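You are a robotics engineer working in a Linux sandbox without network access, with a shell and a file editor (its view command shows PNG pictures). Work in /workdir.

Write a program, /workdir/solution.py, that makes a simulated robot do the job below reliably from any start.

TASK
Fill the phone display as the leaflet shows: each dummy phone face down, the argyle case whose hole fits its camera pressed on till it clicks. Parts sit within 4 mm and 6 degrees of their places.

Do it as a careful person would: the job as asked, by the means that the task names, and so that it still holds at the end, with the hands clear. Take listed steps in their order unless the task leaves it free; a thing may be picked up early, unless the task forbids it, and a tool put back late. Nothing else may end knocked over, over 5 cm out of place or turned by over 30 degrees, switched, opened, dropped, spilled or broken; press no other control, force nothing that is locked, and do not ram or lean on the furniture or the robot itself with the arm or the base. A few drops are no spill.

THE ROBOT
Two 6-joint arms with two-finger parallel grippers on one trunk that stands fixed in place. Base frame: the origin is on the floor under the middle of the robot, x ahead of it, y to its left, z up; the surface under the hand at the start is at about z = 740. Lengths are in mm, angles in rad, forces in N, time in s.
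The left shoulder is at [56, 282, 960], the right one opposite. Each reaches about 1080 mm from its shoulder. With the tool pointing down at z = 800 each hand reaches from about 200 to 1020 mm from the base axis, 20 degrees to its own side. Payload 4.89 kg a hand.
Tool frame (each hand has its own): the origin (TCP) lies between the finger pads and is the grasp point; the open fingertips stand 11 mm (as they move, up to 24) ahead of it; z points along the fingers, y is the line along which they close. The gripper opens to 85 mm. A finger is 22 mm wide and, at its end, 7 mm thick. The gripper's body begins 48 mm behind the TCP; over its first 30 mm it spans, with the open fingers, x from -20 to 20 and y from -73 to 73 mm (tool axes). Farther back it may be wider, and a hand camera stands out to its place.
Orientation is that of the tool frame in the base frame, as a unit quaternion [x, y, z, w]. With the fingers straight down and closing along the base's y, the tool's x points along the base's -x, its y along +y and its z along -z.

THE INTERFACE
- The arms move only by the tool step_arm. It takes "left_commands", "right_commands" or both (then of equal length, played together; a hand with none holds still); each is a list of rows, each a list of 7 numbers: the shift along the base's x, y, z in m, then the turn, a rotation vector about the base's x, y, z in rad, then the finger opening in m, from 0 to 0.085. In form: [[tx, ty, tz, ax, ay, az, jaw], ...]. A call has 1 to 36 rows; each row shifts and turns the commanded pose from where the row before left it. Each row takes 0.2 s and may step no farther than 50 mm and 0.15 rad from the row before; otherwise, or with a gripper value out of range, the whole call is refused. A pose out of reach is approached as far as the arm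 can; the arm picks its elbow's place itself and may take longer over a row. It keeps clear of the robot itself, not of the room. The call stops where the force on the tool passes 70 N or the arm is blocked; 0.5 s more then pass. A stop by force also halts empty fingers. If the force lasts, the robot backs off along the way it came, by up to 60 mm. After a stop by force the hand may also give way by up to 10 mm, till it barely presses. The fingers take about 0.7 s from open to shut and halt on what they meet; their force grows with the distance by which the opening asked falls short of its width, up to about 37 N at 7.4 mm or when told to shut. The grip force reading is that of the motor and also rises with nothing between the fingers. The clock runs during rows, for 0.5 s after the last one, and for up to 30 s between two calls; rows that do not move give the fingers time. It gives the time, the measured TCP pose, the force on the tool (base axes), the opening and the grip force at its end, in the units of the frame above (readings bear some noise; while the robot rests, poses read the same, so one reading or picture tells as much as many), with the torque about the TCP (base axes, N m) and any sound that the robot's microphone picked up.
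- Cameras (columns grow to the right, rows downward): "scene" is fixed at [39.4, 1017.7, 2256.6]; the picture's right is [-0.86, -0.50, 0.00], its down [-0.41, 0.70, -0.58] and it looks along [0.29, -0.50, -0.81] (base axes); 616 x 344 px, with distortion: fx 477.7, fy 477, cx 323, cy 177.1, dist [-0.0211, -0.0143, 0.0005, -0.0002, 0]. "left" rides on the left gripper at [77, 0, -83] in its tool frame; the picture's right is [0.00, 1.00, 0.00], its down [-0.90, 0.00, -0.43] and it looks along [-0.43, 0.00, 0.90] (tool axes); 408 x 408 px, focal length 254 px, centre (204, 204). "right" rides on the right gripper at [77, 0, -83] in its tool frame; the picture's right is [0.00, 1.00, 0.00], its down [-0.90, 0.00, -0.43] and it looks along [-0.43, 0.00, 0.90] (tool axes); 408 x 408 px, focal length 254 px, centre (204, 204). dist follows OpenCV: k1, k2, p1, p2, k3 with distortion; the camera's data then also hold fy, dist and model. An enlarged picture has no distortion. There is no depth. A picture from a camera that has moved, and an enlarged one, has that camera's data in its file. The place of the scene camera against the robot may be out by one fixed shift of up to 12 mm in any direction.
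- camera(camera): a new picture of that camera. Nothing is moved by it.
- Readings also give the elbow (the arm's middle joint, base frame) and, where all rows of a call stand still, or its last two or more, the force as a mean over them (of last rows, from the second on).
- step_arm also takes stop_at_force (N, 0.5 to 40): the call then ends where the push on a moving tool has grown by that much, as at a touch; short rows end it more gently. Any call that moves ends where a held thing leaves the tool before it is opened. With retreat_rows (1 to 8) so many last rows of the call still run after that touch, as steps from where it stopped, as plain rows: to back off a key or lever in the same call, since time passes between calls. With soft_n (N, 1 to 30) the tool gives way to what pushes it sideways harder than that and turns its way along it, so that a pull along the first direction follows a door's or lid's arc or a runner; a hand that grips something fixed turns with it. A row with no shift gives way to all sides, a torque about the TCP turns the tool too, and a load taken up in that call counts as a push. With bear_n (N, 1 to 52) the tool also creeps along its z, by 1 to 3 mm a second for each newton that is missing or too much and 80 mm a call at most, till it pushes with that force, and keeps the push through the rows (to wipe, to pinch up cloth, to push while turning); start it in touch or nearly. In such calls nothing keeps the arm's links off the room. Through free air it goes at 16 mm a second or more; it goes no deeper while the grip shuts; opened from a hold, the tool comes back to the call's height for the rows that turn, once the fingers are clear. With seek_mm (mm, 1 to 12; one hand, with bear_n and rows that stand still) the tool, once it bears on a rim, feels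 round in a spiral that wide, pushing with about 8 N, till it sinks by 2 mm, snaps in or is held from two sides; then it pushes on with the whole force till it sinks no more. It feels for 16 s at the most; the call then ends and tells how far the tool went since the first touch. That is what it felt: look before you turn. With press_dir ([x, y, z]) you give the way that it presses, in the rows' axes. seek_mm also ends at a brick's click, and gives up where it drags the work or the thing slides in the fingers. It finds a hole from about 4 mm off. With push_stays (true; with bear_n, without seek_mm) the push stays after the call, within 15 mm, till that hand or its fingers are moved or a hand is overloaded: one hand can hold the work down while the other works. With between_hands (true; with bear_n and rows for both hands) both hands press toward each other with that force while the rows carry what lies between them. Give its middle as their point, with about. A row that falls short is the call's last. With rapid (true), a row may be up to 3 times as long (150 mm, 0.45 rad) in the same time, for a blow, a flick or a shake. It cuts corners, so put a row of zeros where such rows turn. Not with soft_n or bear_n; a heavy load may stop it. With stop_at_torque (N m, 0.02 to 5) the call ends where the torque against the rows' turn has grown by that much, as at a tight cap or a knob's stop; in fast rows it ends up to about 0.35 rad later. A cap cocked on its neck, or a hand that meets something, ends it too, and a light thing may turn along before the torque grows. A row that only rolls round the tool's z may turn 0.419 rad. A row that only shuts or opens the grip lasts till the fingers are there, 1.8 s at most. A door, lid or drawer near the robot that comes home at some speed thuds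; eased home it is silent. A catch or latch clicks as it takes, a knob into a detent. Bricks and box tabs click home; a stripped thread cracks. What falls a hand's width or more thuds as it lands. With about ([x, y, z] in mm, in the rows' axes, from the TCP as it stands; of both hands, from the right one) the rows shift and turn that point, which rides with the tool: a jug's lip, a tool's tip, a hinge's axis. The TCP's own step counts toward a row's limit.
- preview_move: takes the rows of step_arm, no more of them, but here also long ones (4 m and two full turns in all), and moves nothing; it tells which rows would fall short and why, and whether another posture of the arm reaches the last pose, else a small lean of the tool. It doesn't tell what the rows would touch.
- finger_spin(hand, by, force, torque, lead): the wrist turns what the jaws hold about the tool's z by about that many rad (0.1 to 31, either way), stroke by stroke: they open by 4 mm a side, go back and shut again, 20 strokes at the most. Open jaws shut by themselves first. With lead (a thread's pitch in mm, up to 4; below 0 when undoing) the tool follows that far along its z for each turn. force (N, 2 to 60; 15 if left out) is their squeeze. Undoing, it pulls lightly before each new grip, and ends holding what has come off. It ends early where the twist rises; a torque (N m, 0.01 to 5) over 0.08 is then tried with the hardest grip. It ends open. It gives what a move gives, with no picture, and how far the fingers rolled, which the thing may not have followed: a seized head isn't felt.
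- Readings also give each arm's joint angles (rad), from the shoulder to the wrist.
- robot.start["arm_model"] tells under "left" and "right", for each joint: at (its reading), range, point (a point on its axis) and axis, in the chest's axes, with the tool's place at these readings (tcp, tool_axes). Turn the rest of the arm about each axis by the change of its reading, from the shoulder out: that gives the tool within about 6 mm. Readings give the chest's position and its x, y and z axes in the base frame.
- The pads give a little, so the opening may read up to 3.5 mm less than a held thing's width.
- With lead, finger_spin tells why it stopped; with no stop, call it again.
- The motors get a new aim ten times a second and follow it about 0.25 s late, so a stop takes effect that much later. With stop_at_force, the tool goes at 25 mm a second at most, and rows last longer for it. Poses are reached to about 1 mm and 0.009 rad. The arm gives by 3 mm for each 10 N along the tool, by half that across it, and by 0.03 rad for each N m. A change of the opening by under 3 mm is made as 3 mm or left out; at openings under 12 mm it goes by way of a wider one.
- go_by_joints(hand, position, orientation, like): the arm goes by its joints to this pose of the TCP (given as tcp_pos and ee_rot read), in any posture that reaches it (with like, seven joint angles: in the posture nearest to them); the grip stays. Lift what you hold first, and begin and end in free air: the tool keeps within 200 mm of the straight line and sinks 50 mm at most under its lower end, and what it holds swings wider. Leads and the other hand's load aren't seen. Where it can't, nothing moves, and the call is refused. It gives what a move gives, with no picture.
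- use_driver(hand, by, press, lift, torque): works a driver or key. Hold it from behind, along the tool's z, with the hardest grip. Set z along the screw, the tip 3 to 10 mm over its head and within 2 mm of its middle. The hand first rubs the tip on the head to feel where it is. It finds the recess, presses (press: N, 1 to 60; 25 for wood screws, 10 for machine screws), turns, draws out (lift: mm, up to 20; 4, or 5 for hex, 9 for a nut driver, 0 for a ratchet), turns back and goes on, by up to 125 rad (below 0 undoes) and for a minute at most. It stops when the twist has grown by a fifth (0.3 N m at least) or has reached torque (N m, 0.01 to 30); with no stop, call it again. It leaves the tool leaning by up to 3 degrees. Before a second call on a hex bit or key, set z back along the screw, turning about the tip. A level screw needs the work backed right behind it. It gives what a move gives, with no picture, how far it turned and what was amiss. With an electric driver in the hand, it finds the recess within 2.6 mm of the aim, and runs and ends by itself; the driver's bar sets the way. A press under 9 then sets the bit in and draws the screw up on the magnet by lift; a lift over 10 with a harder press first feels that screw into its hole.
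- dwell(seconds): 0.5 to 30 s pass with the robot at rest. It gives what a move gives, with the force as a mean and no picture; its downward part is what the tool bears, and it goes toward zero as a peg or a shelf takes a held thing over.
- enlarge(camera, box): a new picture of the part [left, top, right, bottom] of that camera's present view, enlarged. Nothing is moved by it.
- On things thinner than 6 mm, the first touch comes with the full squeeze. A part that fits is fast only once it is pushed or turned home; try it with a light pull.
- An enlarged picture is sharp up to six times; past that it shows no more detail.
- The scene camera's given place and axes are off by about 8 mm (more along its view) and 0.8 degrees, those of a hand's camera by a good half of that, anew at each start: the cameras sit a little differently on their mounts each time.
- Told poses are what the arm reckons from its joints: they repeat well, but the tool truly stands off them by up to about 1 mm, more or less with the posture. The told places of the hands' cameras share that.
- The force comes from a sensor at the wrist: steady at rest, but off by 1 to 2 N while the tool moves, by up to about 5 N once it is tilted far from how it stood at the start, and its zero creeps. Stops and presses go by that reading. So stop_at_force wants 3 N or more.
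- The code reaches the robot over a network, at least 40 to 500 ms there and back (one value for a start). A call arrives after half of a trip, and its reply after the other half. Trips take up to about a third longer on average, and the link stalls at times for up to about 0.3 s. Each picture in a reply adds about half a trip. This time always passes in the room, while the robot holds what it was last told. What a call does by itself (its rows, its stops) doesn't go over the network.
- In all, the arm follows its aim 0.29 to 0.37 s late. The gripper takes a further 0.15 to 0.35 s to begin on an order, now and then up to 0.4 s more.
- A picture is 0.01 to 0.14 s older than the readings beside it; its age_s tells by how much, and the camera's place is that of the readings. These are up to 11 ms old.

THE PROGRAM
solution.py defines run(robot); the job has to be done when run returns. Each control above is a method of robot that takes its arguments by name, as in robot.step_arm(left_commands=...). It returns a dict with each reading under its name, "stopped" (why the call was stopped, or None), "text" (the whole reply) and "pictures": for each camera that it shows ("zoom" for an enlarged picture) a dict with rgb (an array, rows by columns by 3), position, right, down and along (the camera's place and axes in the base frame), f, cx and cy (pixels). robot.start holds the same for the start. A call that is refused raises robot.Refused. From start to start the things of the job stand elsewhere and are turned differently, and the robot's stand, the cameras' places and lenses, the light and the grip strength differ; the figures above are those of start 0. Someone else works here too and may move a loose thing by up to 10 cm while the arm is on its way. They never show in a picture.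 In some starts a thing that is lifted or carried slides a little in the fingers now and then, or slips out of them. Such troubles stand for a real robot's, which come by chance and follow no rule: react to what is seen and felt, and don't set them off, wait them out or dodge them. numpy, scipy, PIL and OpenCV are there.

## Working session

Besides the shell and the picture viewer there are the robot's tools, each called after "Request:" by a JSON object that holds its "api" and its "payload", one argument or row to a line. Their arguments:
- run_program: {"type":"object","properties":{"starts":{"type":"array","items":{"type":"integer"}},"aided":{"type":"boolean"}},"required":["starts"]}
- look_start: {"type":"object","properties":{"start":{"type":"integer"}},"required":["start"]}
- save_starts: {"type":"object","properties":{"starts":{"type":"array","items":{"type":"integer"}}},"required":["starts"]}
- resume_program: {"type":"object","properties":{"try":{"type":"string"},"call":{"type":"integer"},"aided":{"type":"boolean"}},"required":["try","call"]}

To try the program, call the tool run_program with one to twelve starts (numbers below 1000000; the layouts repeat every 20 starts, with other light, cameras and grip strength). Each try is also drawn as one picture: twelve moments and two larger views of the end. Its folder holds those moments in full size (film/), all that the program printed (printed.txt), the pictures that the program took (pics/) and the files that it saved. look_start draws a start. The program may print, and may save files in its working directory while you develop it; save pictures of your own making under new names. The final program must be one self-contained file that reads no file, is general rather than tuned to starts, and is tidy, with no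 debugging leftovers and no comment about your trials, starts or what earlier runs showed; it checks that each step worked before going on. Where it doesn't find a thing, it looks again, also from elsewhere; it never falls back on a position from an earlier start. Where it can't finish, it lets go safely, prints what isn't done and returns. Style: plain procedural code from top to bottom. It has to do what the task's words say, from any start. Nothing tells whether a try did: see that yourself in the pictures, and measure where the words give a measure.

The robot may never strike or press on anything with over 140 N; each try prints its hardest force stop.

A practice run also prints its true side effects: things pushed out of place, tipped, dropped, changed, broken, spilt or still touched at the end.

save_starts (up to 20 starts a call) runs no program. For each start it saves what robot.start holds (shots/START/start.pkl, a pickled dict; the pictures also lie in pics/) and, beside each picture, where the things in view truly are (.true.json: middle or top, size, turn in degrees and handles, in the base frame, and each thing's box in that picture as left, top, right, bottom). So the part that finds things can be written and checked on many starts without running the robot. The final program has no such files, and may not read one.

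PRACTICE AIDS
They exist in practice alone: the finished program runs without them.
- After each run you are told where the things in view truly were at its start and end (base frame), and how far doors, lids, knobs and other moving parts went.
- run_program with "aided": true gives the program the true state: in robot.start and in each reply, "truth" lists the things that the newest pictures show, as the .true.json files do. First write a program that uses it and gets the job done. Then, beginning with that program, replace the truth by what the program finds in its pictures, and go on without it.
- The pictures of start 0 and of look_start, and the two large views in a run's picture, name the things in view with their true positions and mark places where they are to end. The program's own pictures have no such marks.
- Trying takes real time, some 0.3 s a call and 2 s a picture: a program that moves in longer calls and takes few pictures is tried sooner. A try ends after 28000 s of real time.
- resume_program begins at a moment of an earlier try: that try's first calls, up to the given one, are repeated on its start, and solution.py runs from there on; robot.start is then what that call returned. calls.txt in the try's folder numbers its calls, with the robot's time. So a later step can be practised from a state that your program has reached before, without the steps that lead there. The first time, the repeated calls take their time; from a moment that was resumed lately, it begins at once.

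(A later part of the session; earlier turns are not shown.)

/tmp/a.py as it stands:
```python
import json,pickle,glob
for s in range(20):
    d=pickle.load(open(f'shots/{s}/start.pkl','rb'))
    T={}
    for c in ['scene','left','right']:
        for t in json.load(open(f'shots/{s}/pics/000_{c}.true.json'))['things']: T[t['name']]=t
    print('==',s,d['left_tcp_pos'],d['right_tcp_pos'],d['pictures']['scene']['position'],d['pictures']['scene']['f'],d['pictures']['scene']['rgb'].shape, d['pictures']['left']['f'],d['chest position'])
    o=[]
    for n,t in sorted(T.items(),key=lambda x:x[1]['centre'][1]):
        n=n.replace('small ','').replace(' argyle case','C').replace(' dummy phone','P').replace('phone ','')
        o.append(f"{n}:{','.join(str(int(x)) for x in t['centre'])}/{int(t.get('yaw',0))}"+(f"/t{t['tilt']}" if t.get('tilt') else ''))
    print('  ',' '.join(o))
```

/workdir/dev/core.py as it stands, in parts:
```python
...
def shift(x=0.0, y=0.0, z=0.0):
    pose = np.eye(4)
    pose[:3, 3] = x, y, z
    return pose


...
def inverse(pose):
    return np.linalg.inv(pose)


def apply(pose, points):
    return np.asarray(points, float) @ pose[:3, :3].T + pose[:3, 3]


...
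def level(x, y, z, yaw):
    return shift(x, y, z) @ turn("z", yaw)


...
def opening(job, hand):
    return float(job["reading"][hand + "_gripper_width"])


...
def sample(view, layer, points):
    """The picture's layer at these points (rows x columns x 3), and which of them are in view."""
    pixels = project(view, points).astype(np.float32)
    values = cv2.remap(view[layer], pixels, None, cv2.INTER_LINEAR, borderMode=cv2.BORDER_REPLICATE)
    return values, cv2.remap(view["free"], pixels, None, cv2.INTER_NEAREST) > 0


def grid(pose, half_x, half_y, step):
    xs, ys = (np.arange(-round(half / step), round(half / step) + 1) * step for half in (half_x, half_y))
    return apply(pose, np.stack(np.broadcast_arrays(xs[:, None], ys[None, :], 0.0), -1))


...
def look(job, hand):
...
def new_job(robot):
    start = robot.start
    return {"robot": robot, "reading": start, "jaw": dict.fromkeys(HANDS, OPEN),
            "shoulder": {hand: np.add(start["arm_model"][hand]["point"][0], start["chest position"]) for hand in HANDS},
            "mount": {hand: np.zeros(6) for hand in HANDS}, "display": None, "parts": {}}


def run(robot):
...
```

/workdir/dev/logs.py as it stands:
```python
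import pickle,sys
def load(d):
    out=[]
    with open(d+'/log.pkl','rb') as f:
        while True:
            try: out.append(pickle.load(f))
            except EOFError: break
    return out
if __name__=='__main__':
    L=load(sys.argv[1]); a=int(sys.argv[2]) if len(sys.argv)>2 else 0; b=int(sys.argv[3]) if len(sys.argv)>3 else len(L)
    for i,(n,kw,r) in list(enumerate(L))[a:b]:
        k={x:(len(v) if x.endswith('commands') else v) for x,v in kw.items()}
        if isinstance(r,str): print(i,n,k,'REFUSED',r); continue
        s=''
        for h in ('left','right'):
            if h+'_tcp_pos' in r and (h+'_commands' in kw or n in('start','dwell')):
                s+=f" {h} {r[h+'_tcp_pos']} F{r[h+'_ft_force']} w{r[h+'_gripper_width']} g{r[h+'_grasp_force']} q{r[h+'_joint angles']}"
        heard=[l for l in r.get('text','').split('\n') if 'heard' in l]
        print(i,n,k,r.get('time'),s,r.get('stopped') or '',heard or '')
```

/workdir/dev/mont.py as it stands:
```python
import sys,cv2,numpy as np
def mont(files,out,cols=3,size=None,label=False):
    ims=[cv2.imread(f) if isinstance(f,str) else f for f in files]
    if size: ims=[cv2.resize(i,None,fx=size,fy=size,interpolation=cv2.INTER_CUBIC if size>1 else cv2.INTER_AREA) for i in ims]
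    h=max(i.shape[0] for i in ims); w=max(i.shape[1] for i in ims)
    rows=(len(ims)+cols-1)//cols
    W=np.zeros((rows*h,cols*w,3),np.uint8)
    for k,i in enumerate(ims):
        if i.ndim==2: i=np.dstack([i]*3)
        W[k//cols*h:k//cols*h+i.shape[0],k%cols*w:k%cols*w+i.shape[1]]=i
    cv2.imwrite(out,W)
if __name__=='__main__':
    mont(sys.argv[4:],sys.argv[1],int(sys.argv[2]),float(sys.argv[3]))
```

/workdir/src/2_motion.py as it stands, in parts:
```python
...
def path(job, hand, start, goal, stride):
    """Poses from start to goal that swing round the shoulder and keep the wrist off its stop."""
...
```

View /workdir/runs/011_start5/film.png

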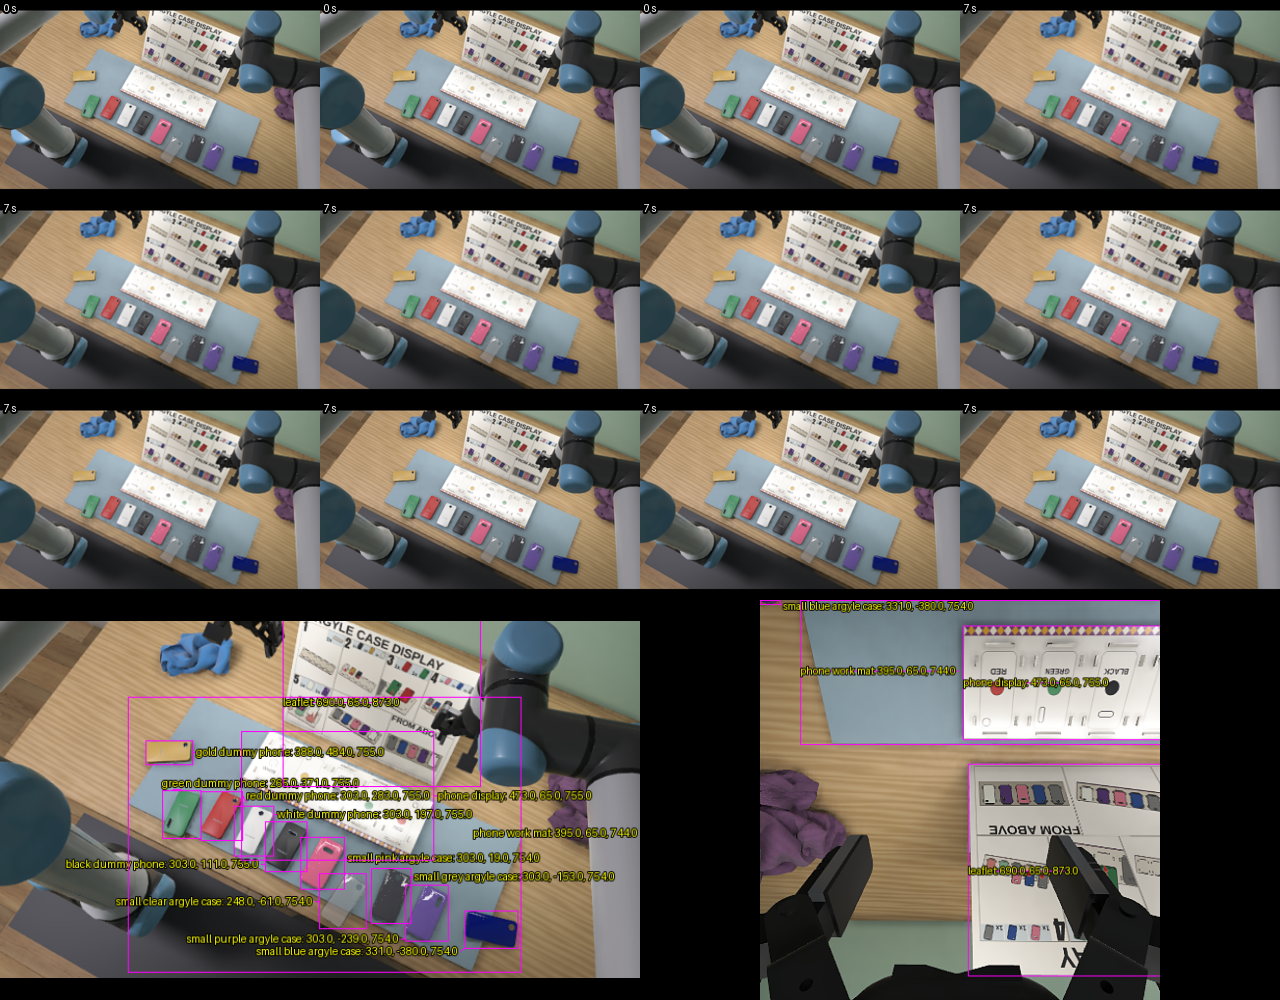

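```bash
cd /workdir; python3 /tmp/a.py | grep == | cut -c1-150; python3 dev/mont.py /tmp/sc.png 4 0.7 $(for i in $(seq 0 19); do echo shots/$i/pics/000_scene.png; done)
```

```text
== 0 [672.6, 267.3, 990.1] [601.2, -184.0, 1093.1] [  39.4 1017.7 2256.6] 477.7 (344, 616, 3) 254.0 [0.0, -0.1, 960.0]
== 1 [529.9, 320.8, 1032.9] [553.0, -91.5, 1078.9] [  59.1  928.5 1397.8] 346.2 (344, 616, 3) 254.0 [-0.1, -0.3, 960.1]
== 2 [544.0, 134.0, 1062.9] [610.1, -437.8, 1074.8] [ -48.9  648.5 1444.5] 411.6 (344, 616, 3) 254.0 [0.1, -0.1, 959.9]
== 3 [509.8, 232.9, 1068.1] [602.2, -259.3, 1059.6] [ 103.4 1062.6 1569.7] 477.7 (344, 616, 3) 254.0 [-0.2, 0.0, 960.1]
== 4 [613.6, 328.3, 1074.6] [546.1, -126.0, 992.8] [ 271.   779.8 1487.1] 470.8 (344, 616, 3) 254.0 [-0.0, 0.1, 960.0]
== 5 [589.5, 289.3, 1007.3] [537.7, -158.5, 1076.7] [ 109.9 -118.4 1838.4] 463.3 (344, 616, 3) 254.0 [0.2, -0.1, 959.8]
== 6 [516.2, 306.1, 1030.0] [583.4, -129.2, 1038.7] [  -2.1  872.9 1387.8] 398.1 (344, 616, 3) 254.0 [0.1, 0.1, 960.0]
== 7 [548.2, 115.2, 1072.3] [611.3, -292.9, 992.0] [ 225.7  834.3 1398.5] 367.9 (344, 616, 3) 254.0 [0.0, -0.1, 959.9]
== 8 [662.8, 412.8, 1085.0] [549.9, -107.8, 1032.7] [ 237.1  223.2 1872. ] 390.7 (344, 616, 3) 254.0 [-0.0, 0.0, 959.9]
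== 9 [627.5, 301.7, 1080.5] [524.6, -197.0, 992.7] [ 114.1 -355.7 1704.7] 360.8 (344, 616, 3) 254.0 [-0.1, 0.0, 960.2]
== 10 [550.5, 105.8, 992.6] [583.4, -401.8, 1081.7] [1.4000e+00 7.0330e+02 1.4008e+03] 373.9 (344, 616, 3) 254.0 [-0.1, -0.0, 960.0]
== 11 [648.9, 429.1, 1078.0] [555.8, -74.2, 1034.8] [ 154.2  875.8 1592.3] 411.5 (344, 616, 3) 254.0 [0.1, 0.1, 960.0]
== 12 [553.2, 91.0, 1027.5] [585.2, -410.1, 1056.4] [ 131.1  730.4 1488. ] 377.5 (344, 616, 3) 254.0 [-0.1, 0.1, 959.8]
== 13 [455.8, 474.7, 1018.1] [558.0, -53.0, 1065.6] [  27.    49.2 1862.3] 477.7 (344, 616, 3) 254.0 [0.1, -0.1, 960.1]
== 14 [666.6, 232.3, 1041.0] [573.2, -354.4, 1062.6] [  57.2  815.3 1380.7] 358.2 (344, 616, 3) 254.0 [0.0, 0.1, 960.1]
== 15 [535.8, 333.4, 1086.9] [540.3, -149.0, 1089.6] [ 119.3  901.6 1455.5] 349.1 (344, 616, 3) 254.0 [-0.0, 0.0, 959.9]
== 16 [507.2, 238.8, 1076.5] [547.7, -116.4, 1072.9] [ 164.   760.2 1474.8] 385.7 (344, 616, 3) 254.0 [-0.1, 0.1, 960.1]
== 17 [567.5, 335.6, 989.9] [527.4, -190.6, 1020.7] [ 404.9  955.3 1869.1] 423.8 (344, 616, 3) 254.0 [-0.1, -0.1, 960.0]
== 18 [676.2, 367.5, 997.4] [534.4, -168.7, 1068.0] [  61.9 -355.2 1716.5] 434.1 (344, 616, 3) 254.0 [-0.1, -0.2, 960.1]
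== 19 [636.6, 399.6, 989.5] [595.9, -207.3, 1080.2] [ 241.9  216.8 1837.3] 448.8 (344, 616, 3) 254.0 [-0.0, 0.0, 960.1]
```

View /tmp/sc.png

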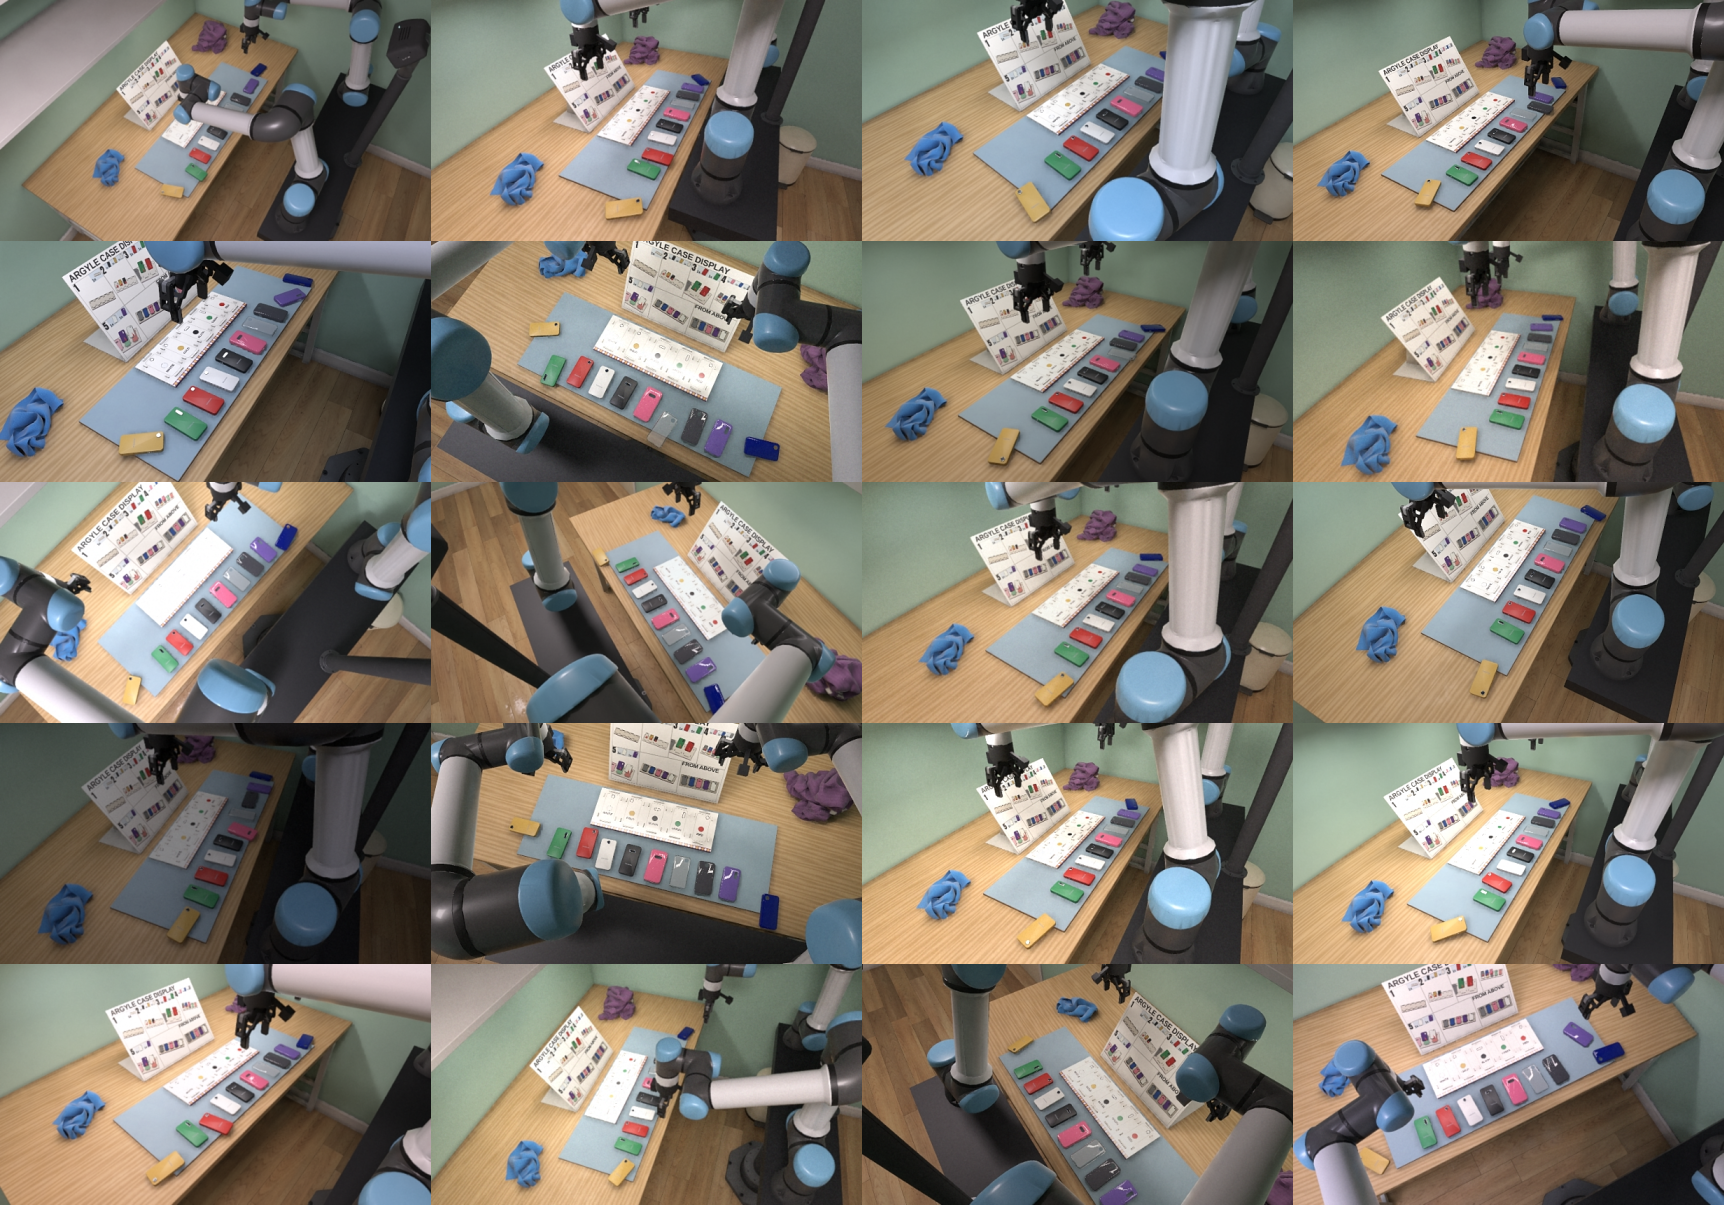

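```bash
cd /workdir; python3 dev/mont.py /tmp/sc.png 1 2.0 shots/0/pics/000_scene.png shots/17/pics/000_scene.png; cat shots/0/pics/000_scene.json; echo; cat shots/17/pics/000_scene.json
```

```text
{"position": [39.4, 1017.7, 2256.6], "right": [-0.8632, -0.5049, 0.0], "down": [-0.4111, 0.7028, -0.5806], "along": [0.2931, -0.5012, -0.8142], "f": 477.7, "cx": 323.0, "cy": 177.1, "fy": 477.0, "dist": [-0.0211, -0.0143, 0.0005, -0.0002, 0], "model": "radial", "age_s": 0.019}
{"position": [404.9, 955.3, 1869.1], "right": [-0.9507, -0.31, 0.0], "down": [-0.2399, 0.7358, -0.6333], "along": [0.1963, -0.6021, -0.7739], "f": 423.8, "cx": 323.0, "cy": 177.1, "fy": 423.2, "dist": [-0.0211, -0.0143, 0.0005, -0.0002, 0], "model": "radial", "age_s": 0.037}
```

View /tmp/sc.png

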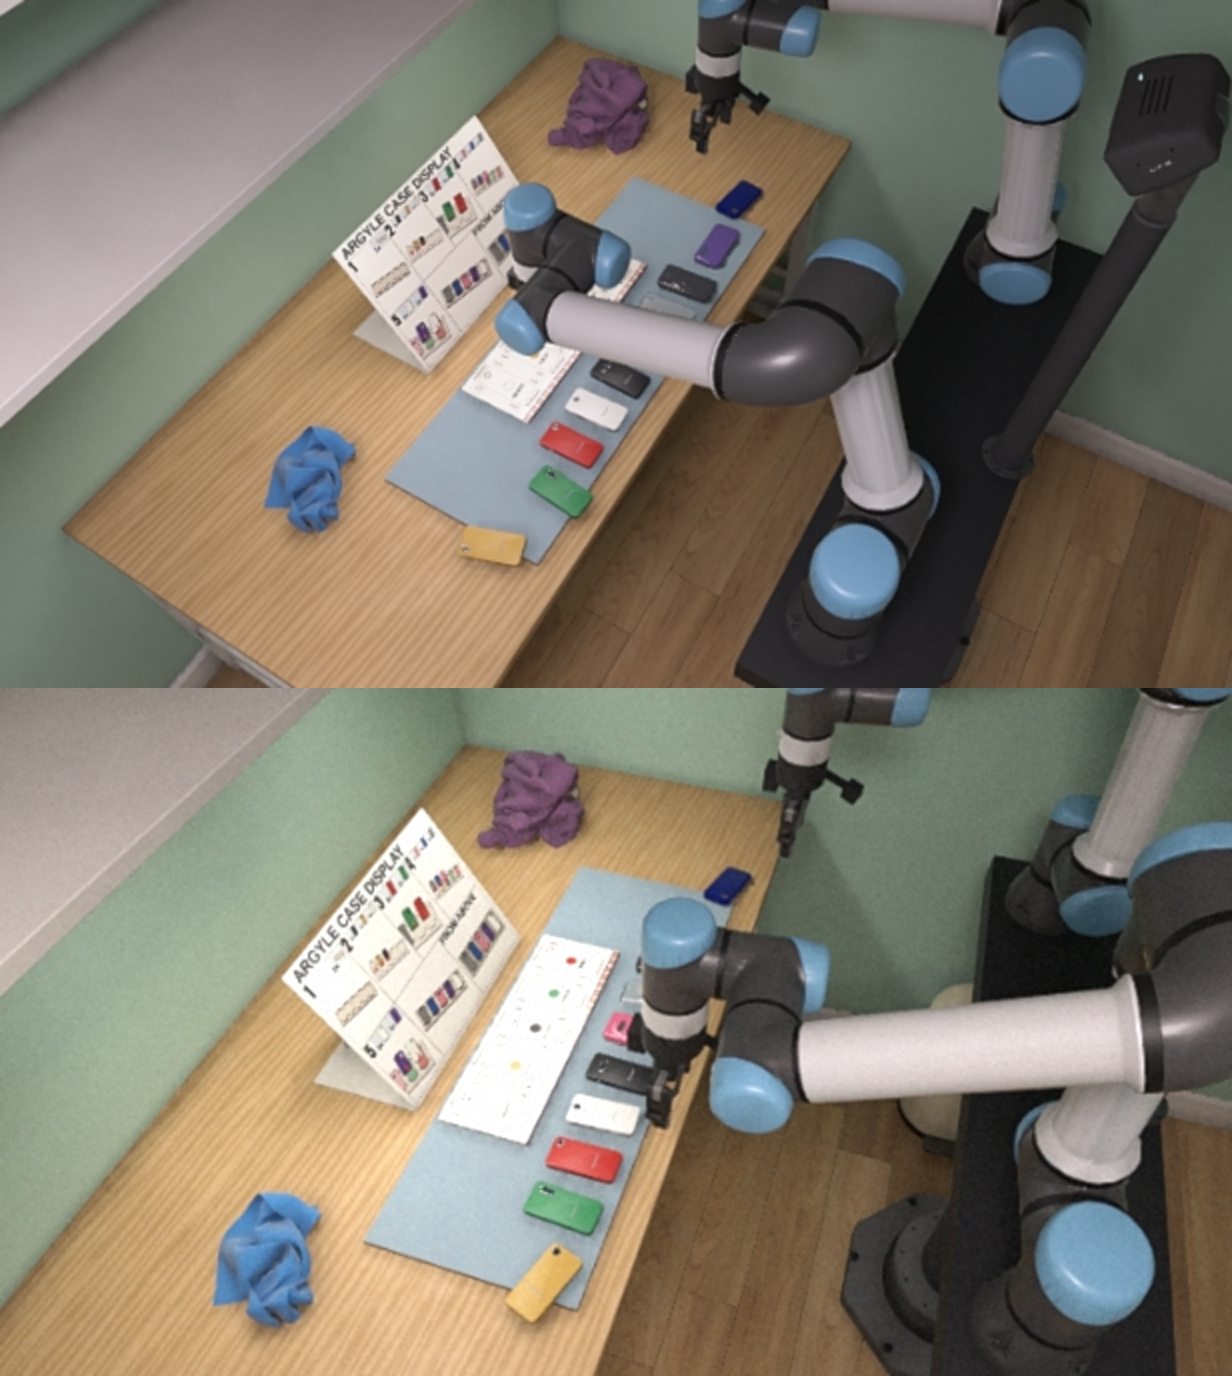

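```bash
cd /workdir; python3 - <<'E'
import json,numpy as np
def ray(s,px):
    c=json.load(open(f'shots/{s}/pics/000_scene.json'))
    u,v=(px[0]/2-c['cx'])/c['f'],(px[1]/2-c['cy'])/c['f']
    r2=u*u+v*v; k=1+c['dist'][0]*r2+c['dist'][1]*r2*r2; u/=k; v/=k
    return np.array(c['position']),u*np.array(c['right'])+v*np.array(c['down'])+np.array(c['along'])
for z in (1350,1400,1430,1460,1500):
    o=[]
    for s,dx,pts in ((0,773,[(0,428),(475,0)]),(17,873,[(0,305),(350,0)])):
        for p in pts:
            e,d=ray(s,p); P=e+d*(z-e[2])/d[2]; o.append((round(P[0]-dx),round(P[1])))
    print(z,o)
for s,dx,p in ((0,773,(65,525)),(0,773,(560,38)),(0,773,(850,143)),(17,873,(467,57))):
    e,d=ray(s,p); P=e+d*(740-e[2])/d[2]; print(P-[dx,115,0])
E
python3 - <<'E'
import sys; sys.path.insert(0,'/workdir/dev')
from logs import load
for d in ('010_start1','011_start2','011_start10','011_start12'):
    L=load('/workdir/runs/'+d)
    print(d,[l for l in L[-2][2]['text'].split('\n') if 'hardest' in l or 'stops' in l or 'leant' in l], any('leant' in r.get('text','') for n,k,r in L))
E
```

```text
1350 [(165, 912), (178, -1), (200, 670), (178, 134)]
1400 [(116, 918), (128, 55), (136, 697), (116, 213)]
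1430 [(86, 921), (97, 89), (97, 714), (79, 260)]
1460 [(56, 925), (67, 123), (58, 730), (41, 308)]
1500 [(16, 929), (27, 168), (7, 752), (-8, 371)]
[503.04066014 797.42802948 740.        ]
[ 504.59571836 -778.18340014  740.        ]
[-292.35375331 -789.42740865  740.        ]
[ 520.32048284 -789.71176939  740.        ]
010_start1 [] False
011_start2 [] False
011_start10 [] False
011_start12 [] False
```

```bash
cd /workdir; python3 - <<'E'
import sys,glob; sys.path.insert(0,'dev')
from mont import mont
F=[]
for d in ['011_start0','011_start2','011_start7','011_start12']:
    l=sorted(glob.glob(f'runs/{d}/pics/*_left.png')); r=sorted(glob.glob(f'runs/{d}/pics/*_right.png'))
    F+=[r[-1],r[-2],l[-2],l[-1]]
mont(F,'/tmp/m.png',4,1)
E
```

```text
(no output)
```

View /tmp/m.png

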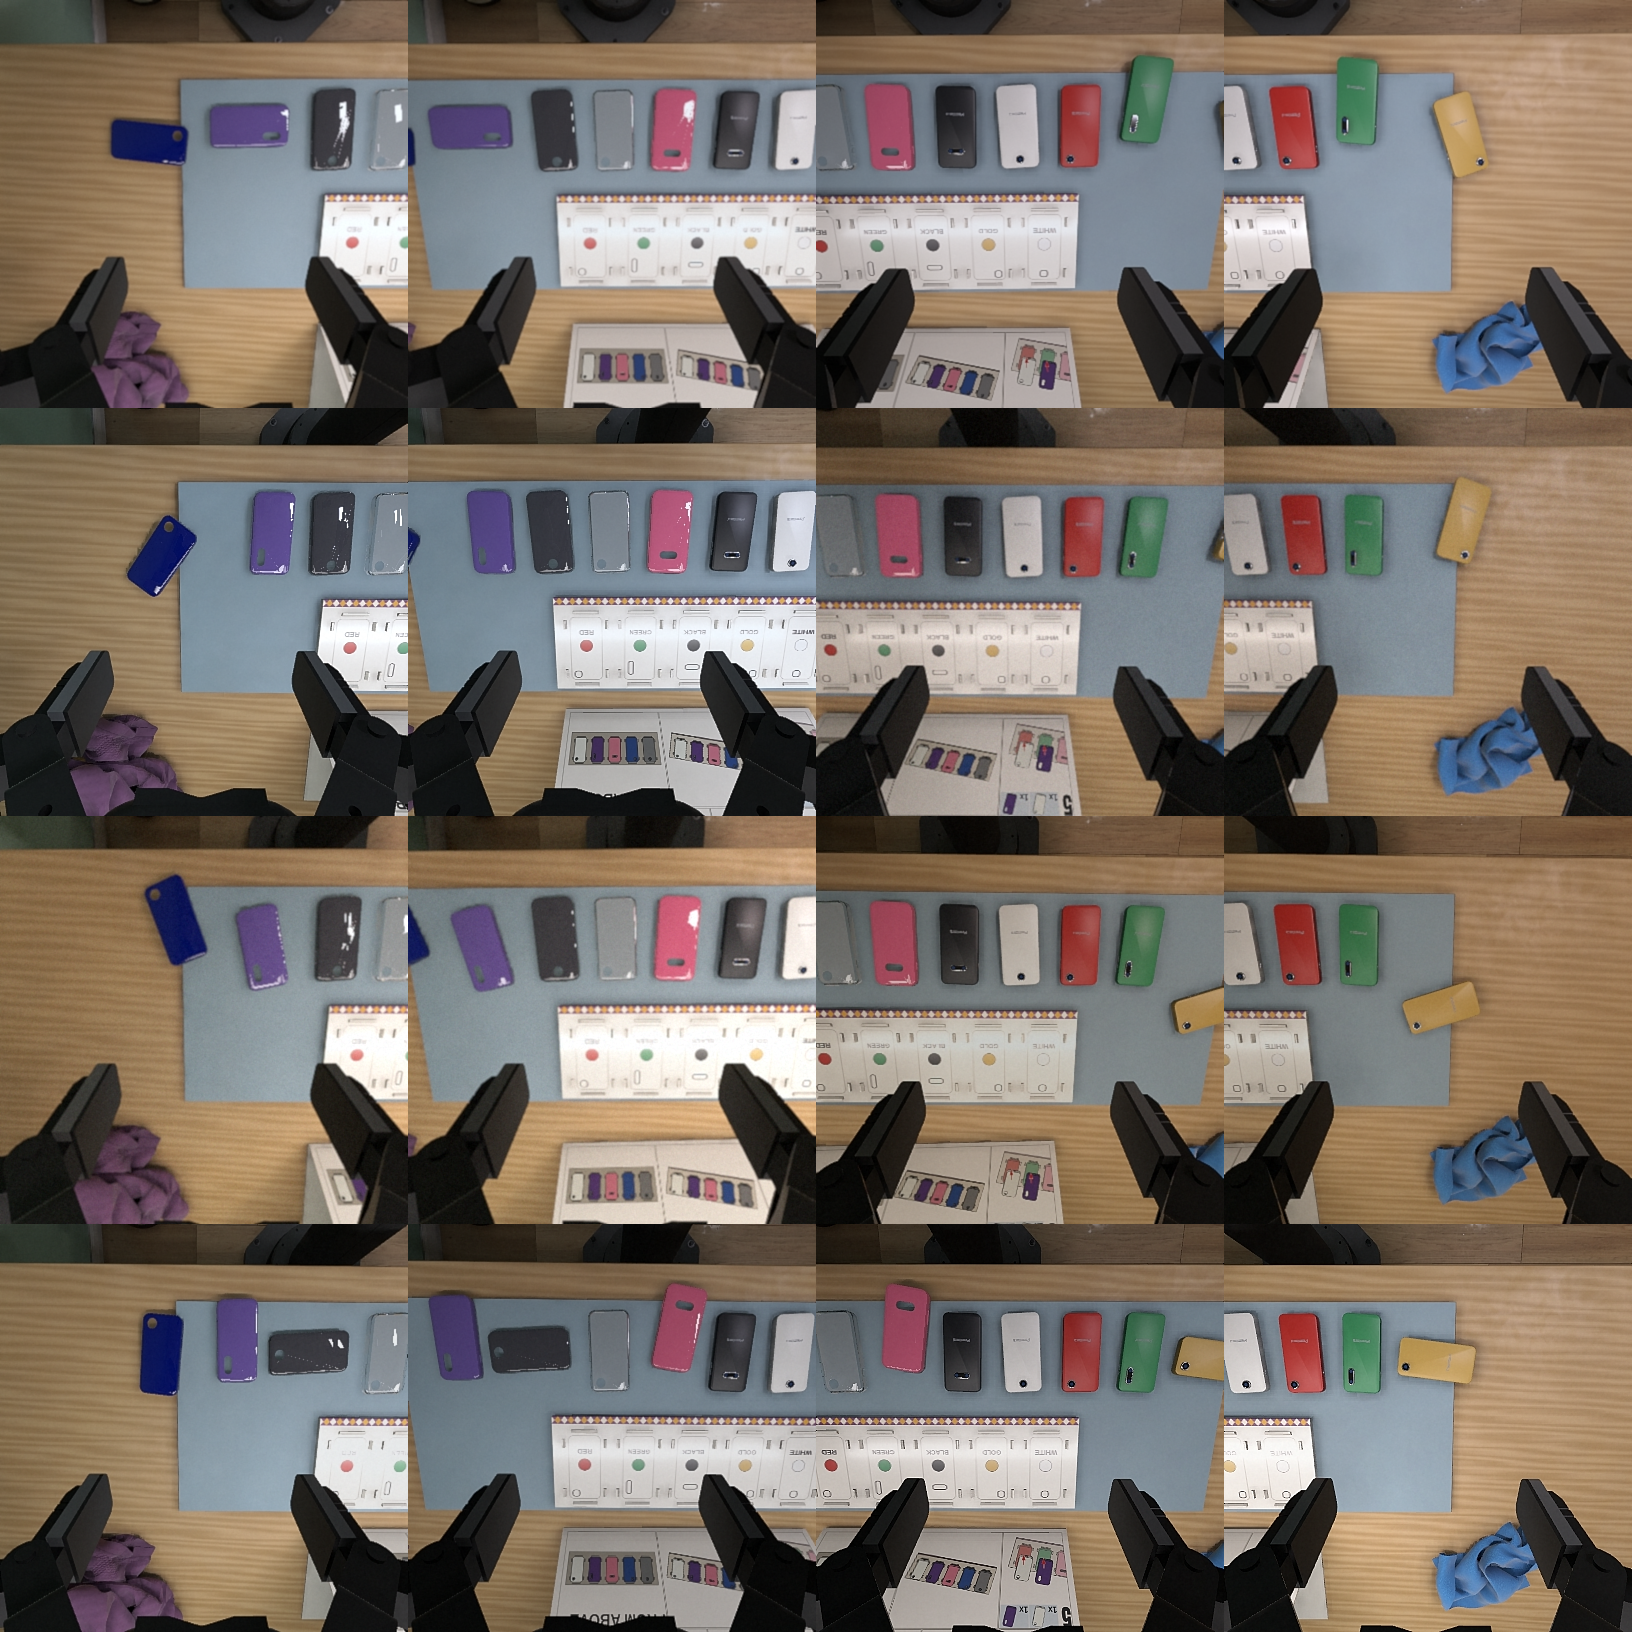

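```bash
cd /workdir; ls runs/008_start9 runs/005_start9 | tr '\n' ' '; python3 dev/mont.py /tmp/m.png 4 1 $(ls runs/008_start9/*.png | grep -v film | head -16)
```

```text
runs/005_start9: black0.pkl black0.png black0z.pkl black0z.png blue0.pkl blue0.png blue0z.pkl blue0z.png calls.txt clear0.pkl clear0.png clear0z.pkl clear0z.png clear1.pkl clear1.png clear1z.pkl clear1z.png d0.pkl d0.png d0z.pkl d0z.png d1.pkl d1.png d10.pkl d10.png d10z.pkl d10z.png d11.pkl d11.png d11z.pkl d11z.png d12.pkl d12.png d12z.pkl d12z.png d13.pkl d13.png d13z.pkl d13z.png d14.pkl d14.png d1z.pkl d1z.png d2.pkl d2.png d2z.pkl d2z.png d3.pkl d3.png d3z.pkl d3z.png d4.pkl d4.png d4z.pkl d4z.png d5.pkl d5.png d5z.pkl d5z.png d6.pkl d6.png d6z.pkl d6z.png d7.pkl d7.png d7z.pkl d7z.png d8.pkl d8.png d8z.pkl d8z.png d9.pkl d9.png d9z.pkl d9z.png film film.png green0.pkl green0.png green0z.pkl green0z.png grey0.pkl grey0.png grey0z.pkl grey0z.png grey1.pkl grey1.png grey1z.pkl grey1z.png pics pink0.pkl pink0.png pink0z.pkl pink0z.png pink1.pkl pink1.png pink1z.pkl pink1z.png printed.txt purple0.pkl purple0.png purple0z.pkl purple0z.png r11_0.pkl r11_0.png r11_1.pkl r11_1.png r2_0.pkl r2_0.png r2_1.pkl r2_1.png r4_0.pkl r4_0.png r4_1.pkl r4_1.png red0.pkl red0.png red0z.pkl red0z.png red1.pkl red1.png red1z.pkl red1z.png solution.py white0.pkl white0.png white0z.pkl white0z.png  runs/008_start9: black_h.pkl black_h.png black_l.pkl black_l.png black_p.pkl black_p.png calls.txt clear_h.pkl clear_h.png clear_hz.pkl clear_hz.png clear_l.pkl clear_l.png clear_lz.pkl clear_lz.png clear_m.pkl clear_m.png clear_p.pkl clear_p.png film film.png green_h.pkl green_h.png green_l.pkl green_l.png green_p.pkl green_p.png grey_h.pkl grey_h.png grey_hz.pkl grey_hz.png grey_l.pkl grey_l.png grey_lz.pkl grey_lz.png grey_m.pkl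 grey_m.png grey_p.pkl grey_p.png pics pink_h.pkl pink_h.png pink_hz.pkl pink_hz.png pink_l.pkl pink_l.png pink_lz.pkl pink_lz.png pink_m.pkl pink_m.png pink_p.pkl pink_p.png printed.txt purple_h.pkl purple_h.png purple_hz.pkl purple_hz.png purple_l.pkl purple_l.png purple_lz.pkl purple_lz.png purple_m.pkl purple_m.png purple_p.pkl purple_p.png red_h.pkl red_h.png red_l.pkl red_l.png red_p.pkl red_p.png solution.py white_h.pkl white_h.png white_l.pkl white_l.png white_p.pkl white_p.png x.pkl x.png 
```

View /tmp/m.png

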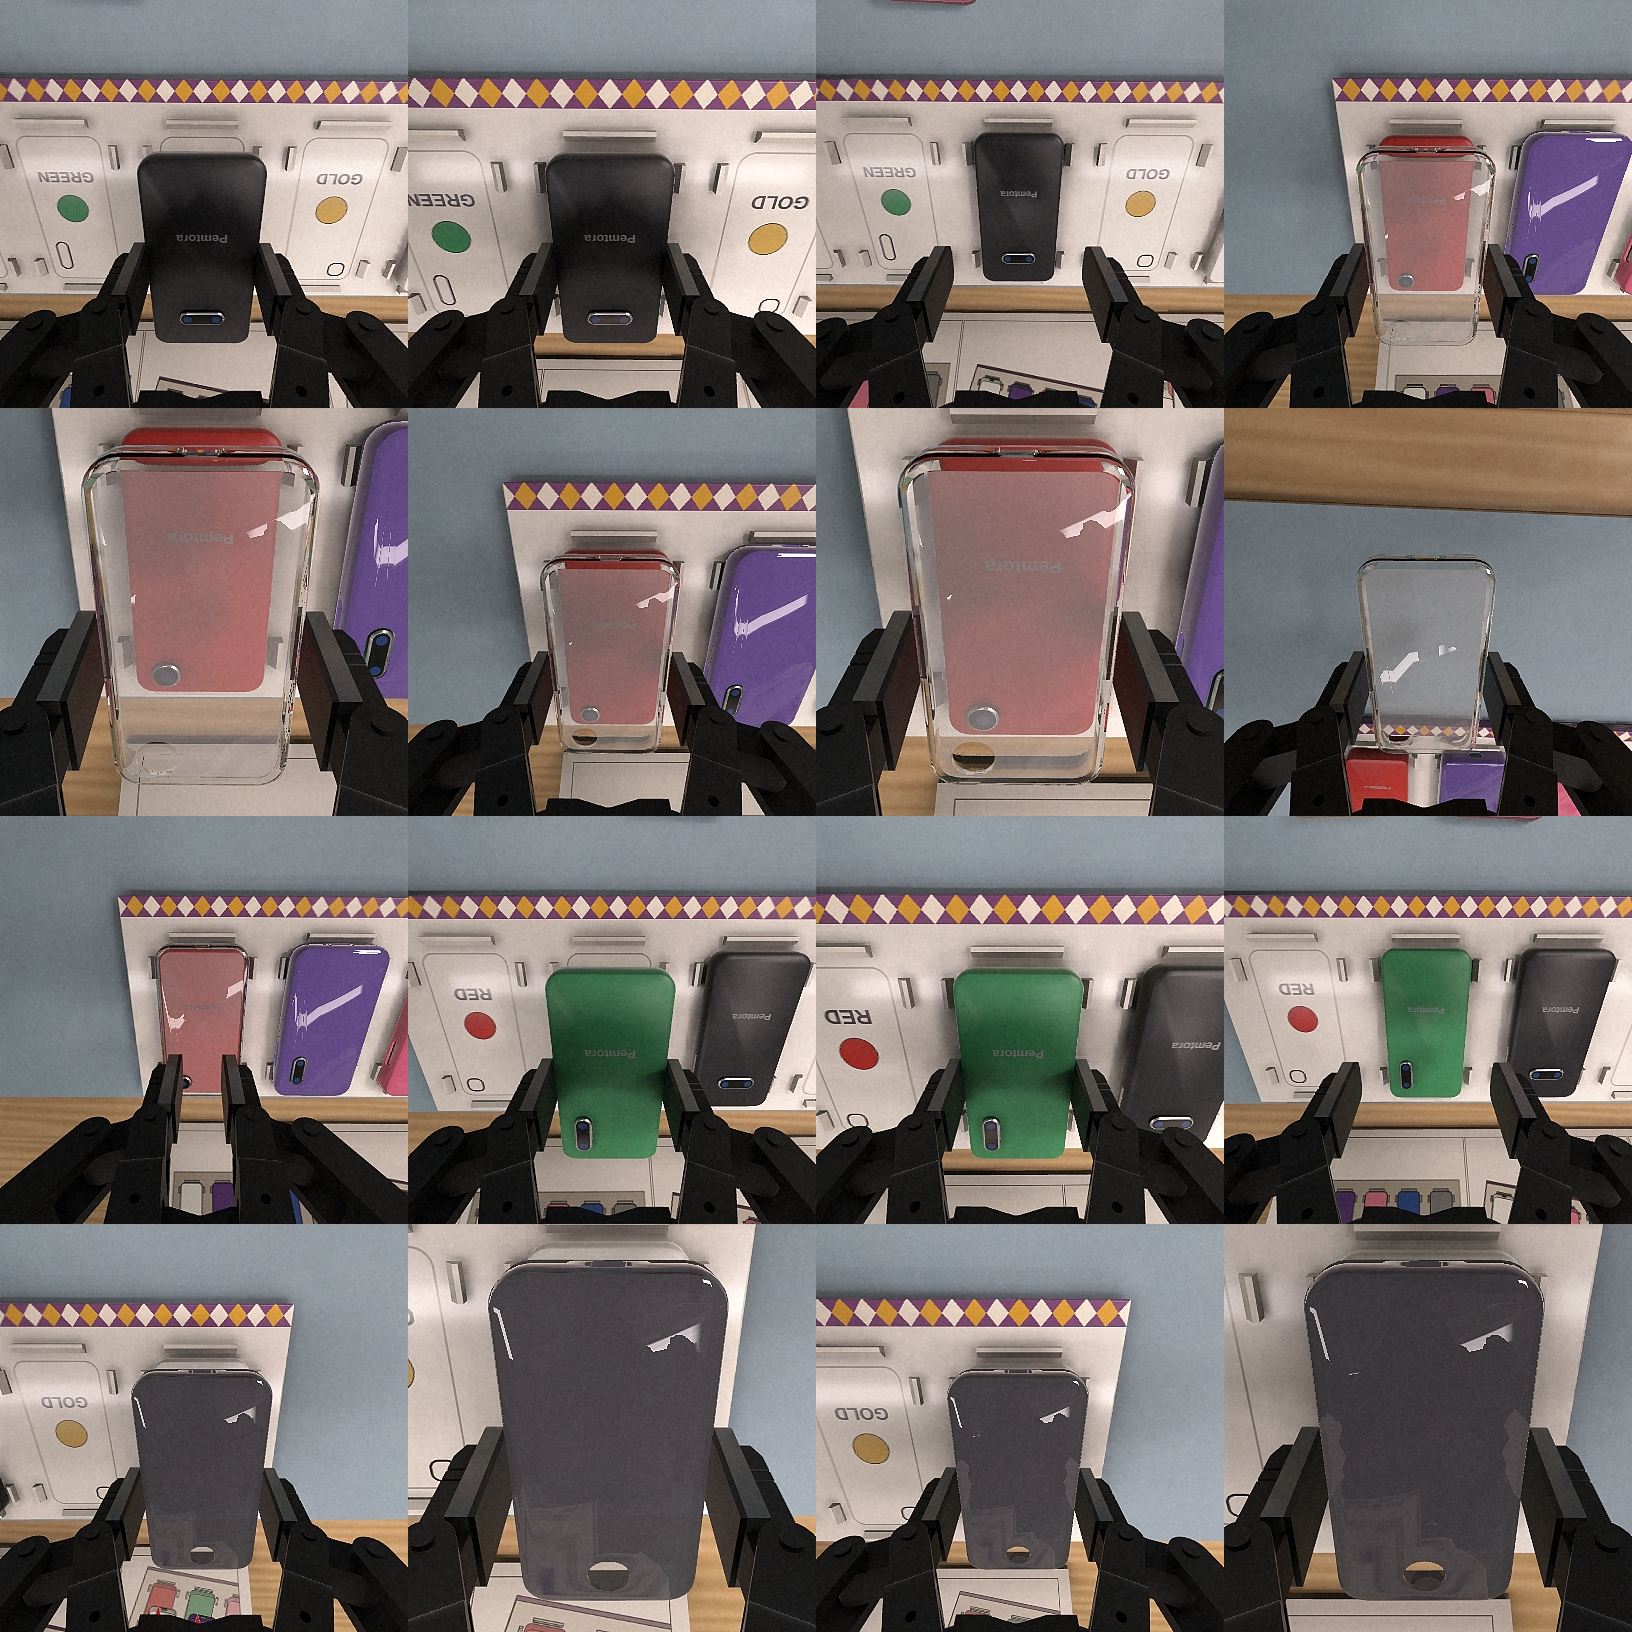

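```bash
cd /workdir; cat > dev/offline.py <<'E'
"""Rebuild views from a logged run."""
import sys,re,glob,pickle,numpy as np
sys.path.insert(0,'/workdir/dev')
from logs import load
import core as C
from scipy.spatial.transform import Rotation
NAME={'white dummy phone':'white phone','gold dummy phone':'gold phone','black dummy phone':'black phone','green dummy phone':'green phone','red dummy phone':'red phone',
'small grey argyle case':'grey case','small blue argyle case':'blue case','small pink argyle case':'pink case','small purple argyle case':'purple case','small clear argyle case':'clear case','phone display':'display'}
class Fake:
    def __init__(s,r): s.r=r
    def camera(s,camera): return s.r
def truth_pose(t):
    n=NAME[t['name']]; c=np.array(t['centre'],float)
    if n=='display': return C.level(c[0],c[1],c[2]+2,t['yaw']+90)
    return C.level(c[0],c[1],c[2]-(7 if 'phone' in n else 6.4),t['yaw']+90)
def views(d):
    L=load(d); txt=open(d+'/printed.txt').read()
    job=C.new_job(type('R',(),{'start':L[0][2]}))
    for h,m,p,y in re.findall(r'CAL (\w+) \[(.*?)\] \[(.*?)\] (\S+)',txt):
        job['mount'][h]=np.array(m.split(),float); job['display']=C.level(*np.array(p.split(),float),float(y))
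    out=[];T={}
    for i,(n,kw,r) in enumerate(L):
        if isinstance(r,str): continue
        if 'left_tcp_pos' in r: job['reading']=r
        now={NAME[t['name']]:t for t in r.get('truth') or [] if t['name'] in NAME}
        T.update(now)
        if n=='camera':
            job['robot']=Fake(r); v=C.look(job,kw['camera']); v['hand']=kw['camera']; v['call']=i; v['truth']=dict(T); v['now']=now; v['width']=C.opening(job,kw['camera']); out.append(v)
    return job,out,T
E
python3 - <<'E'
import sys; sys.path.insert(0,'/workdir/dev')
from offline import *
S={}
for d in sorted(glob.glob('runs/01[01]_start*')):
    if d.endswith('start5'): continue
    job,V,T=views(d)
    if d.endswith('start0'): print(T['gold phone'],T['blue case'])
    for v in V[2:]:
        pts=C.grid(job['display']@C.shift(C.MAT_X,0,-9),150,420,10)
        t,seen=C.sample(v,'tones',pts); loc=C.apply(C.inverse(job['display']),pts)
        seen&=~((abs(loc[...,0])<90)&(abs(loc[...,1])<235))
        if seen.sum()<30: continue
        mat=np.median(t[seen],0); S.setdefault('mat',[]).append(mat)
        for n,tt in T.items():
            if n=='display': continue
            t,seen=C.sample(v,'tones',C.grid(truth_pose(tt)@C.shift(-10,0,12),35,18,3))
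            if seen.all(): S.setdefault(n,[]).append(np.median(t[seen],0)-mat)
for n,a in S.items():
    a=np.array(a); print(n,len(a),'med',np.median(a,0).round(2),'sd',a.std(0).round(2),'min',a.min(0).round(2),'max',a.max(0).round(2))
E
```

```text
{'name': 'gold dummy phone', 'centre': [614.0, 566.0, 753.0], 'size': [54.0, 110.0, 14.0], 'yaw': -71.0, 'tilt': 9, 'foot_top_z': [740.0, 767.0]} {'name': 'small blue argyle case', 'centre': [619.0, -372.0, 751.0], 'size': [58.0, 114.0, 13.0], 'yaw': -6.0, 'tilt': 4, 'foot_top_z': [740.0, 762.0]}
mat 154 med [ 4.98 -0.11  0.13] sd [0.13 0.04 0.05] min [ 4.62 -0.19 -0.02] max [5.32 0.02 0.25]
white phone 22 med [ 0.37  0.16 -0.17] sd [0.07 0.01 0.01] min [ 0.15  0.14 -0.2 ] max [ 0.47  0.18 -0.13]
black phone 22 med [-0.7   0.15 -0.1 ] sd [0.16 0.02 0.02] min [-0.88  0.13 -0.14] max [-0.43  0.19 -0.06]
green phone 22 med [-0.33 -0.57 -0.21] sd [0.1  0.09 0.01] min [-0.45 -0.7  -0.23] max [-0.16 -0.45 -0.17]
red phone 22 med [-0.45  1.42 -0.83] sd [0.14 0.14 0.1 ] min [-0.61  1.24 -0.95] max [-0.24  1.58 -0.72]
pink case 22 med [-0.1   1.11 -0.29] sd [0.04 0.01 0.01] min [-0.15  1.09 -0.32] max [-0.02  1.13 -0.26]
clear case 26 med [-0.03  0.08 -0.08] sd [0.04 0.01 0.01] min [-0.1   0.06 -0.09] max [ 0.02  0.1  -0.07]
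gold phone 11 med [-0.04  0.39 -0.89] sd [0.03 0.01 0.03] min [-0.11  0.36 -0.93] max [ 0.01  0.41 -0.83]
grey case 22 med [-0.73  0.16 -0.07] sd [0.04 0.01 0.01] min [-0.8   0.14 -0.09] max [-0.67  0.17 -0.05]
purple case 22 med [-0.37  0.4   0.44] sd [0.03 0.01 0.01] min [-0.42  0.37  0.42] max [-0.3   0.42  0.47]
blue case 11 med [-1.21 -0.23  1.49] sd [0.05 0.04 0.09] min [-1.27 -0.29  1.34] max [-1.07 -0.14  1.6 ]
```

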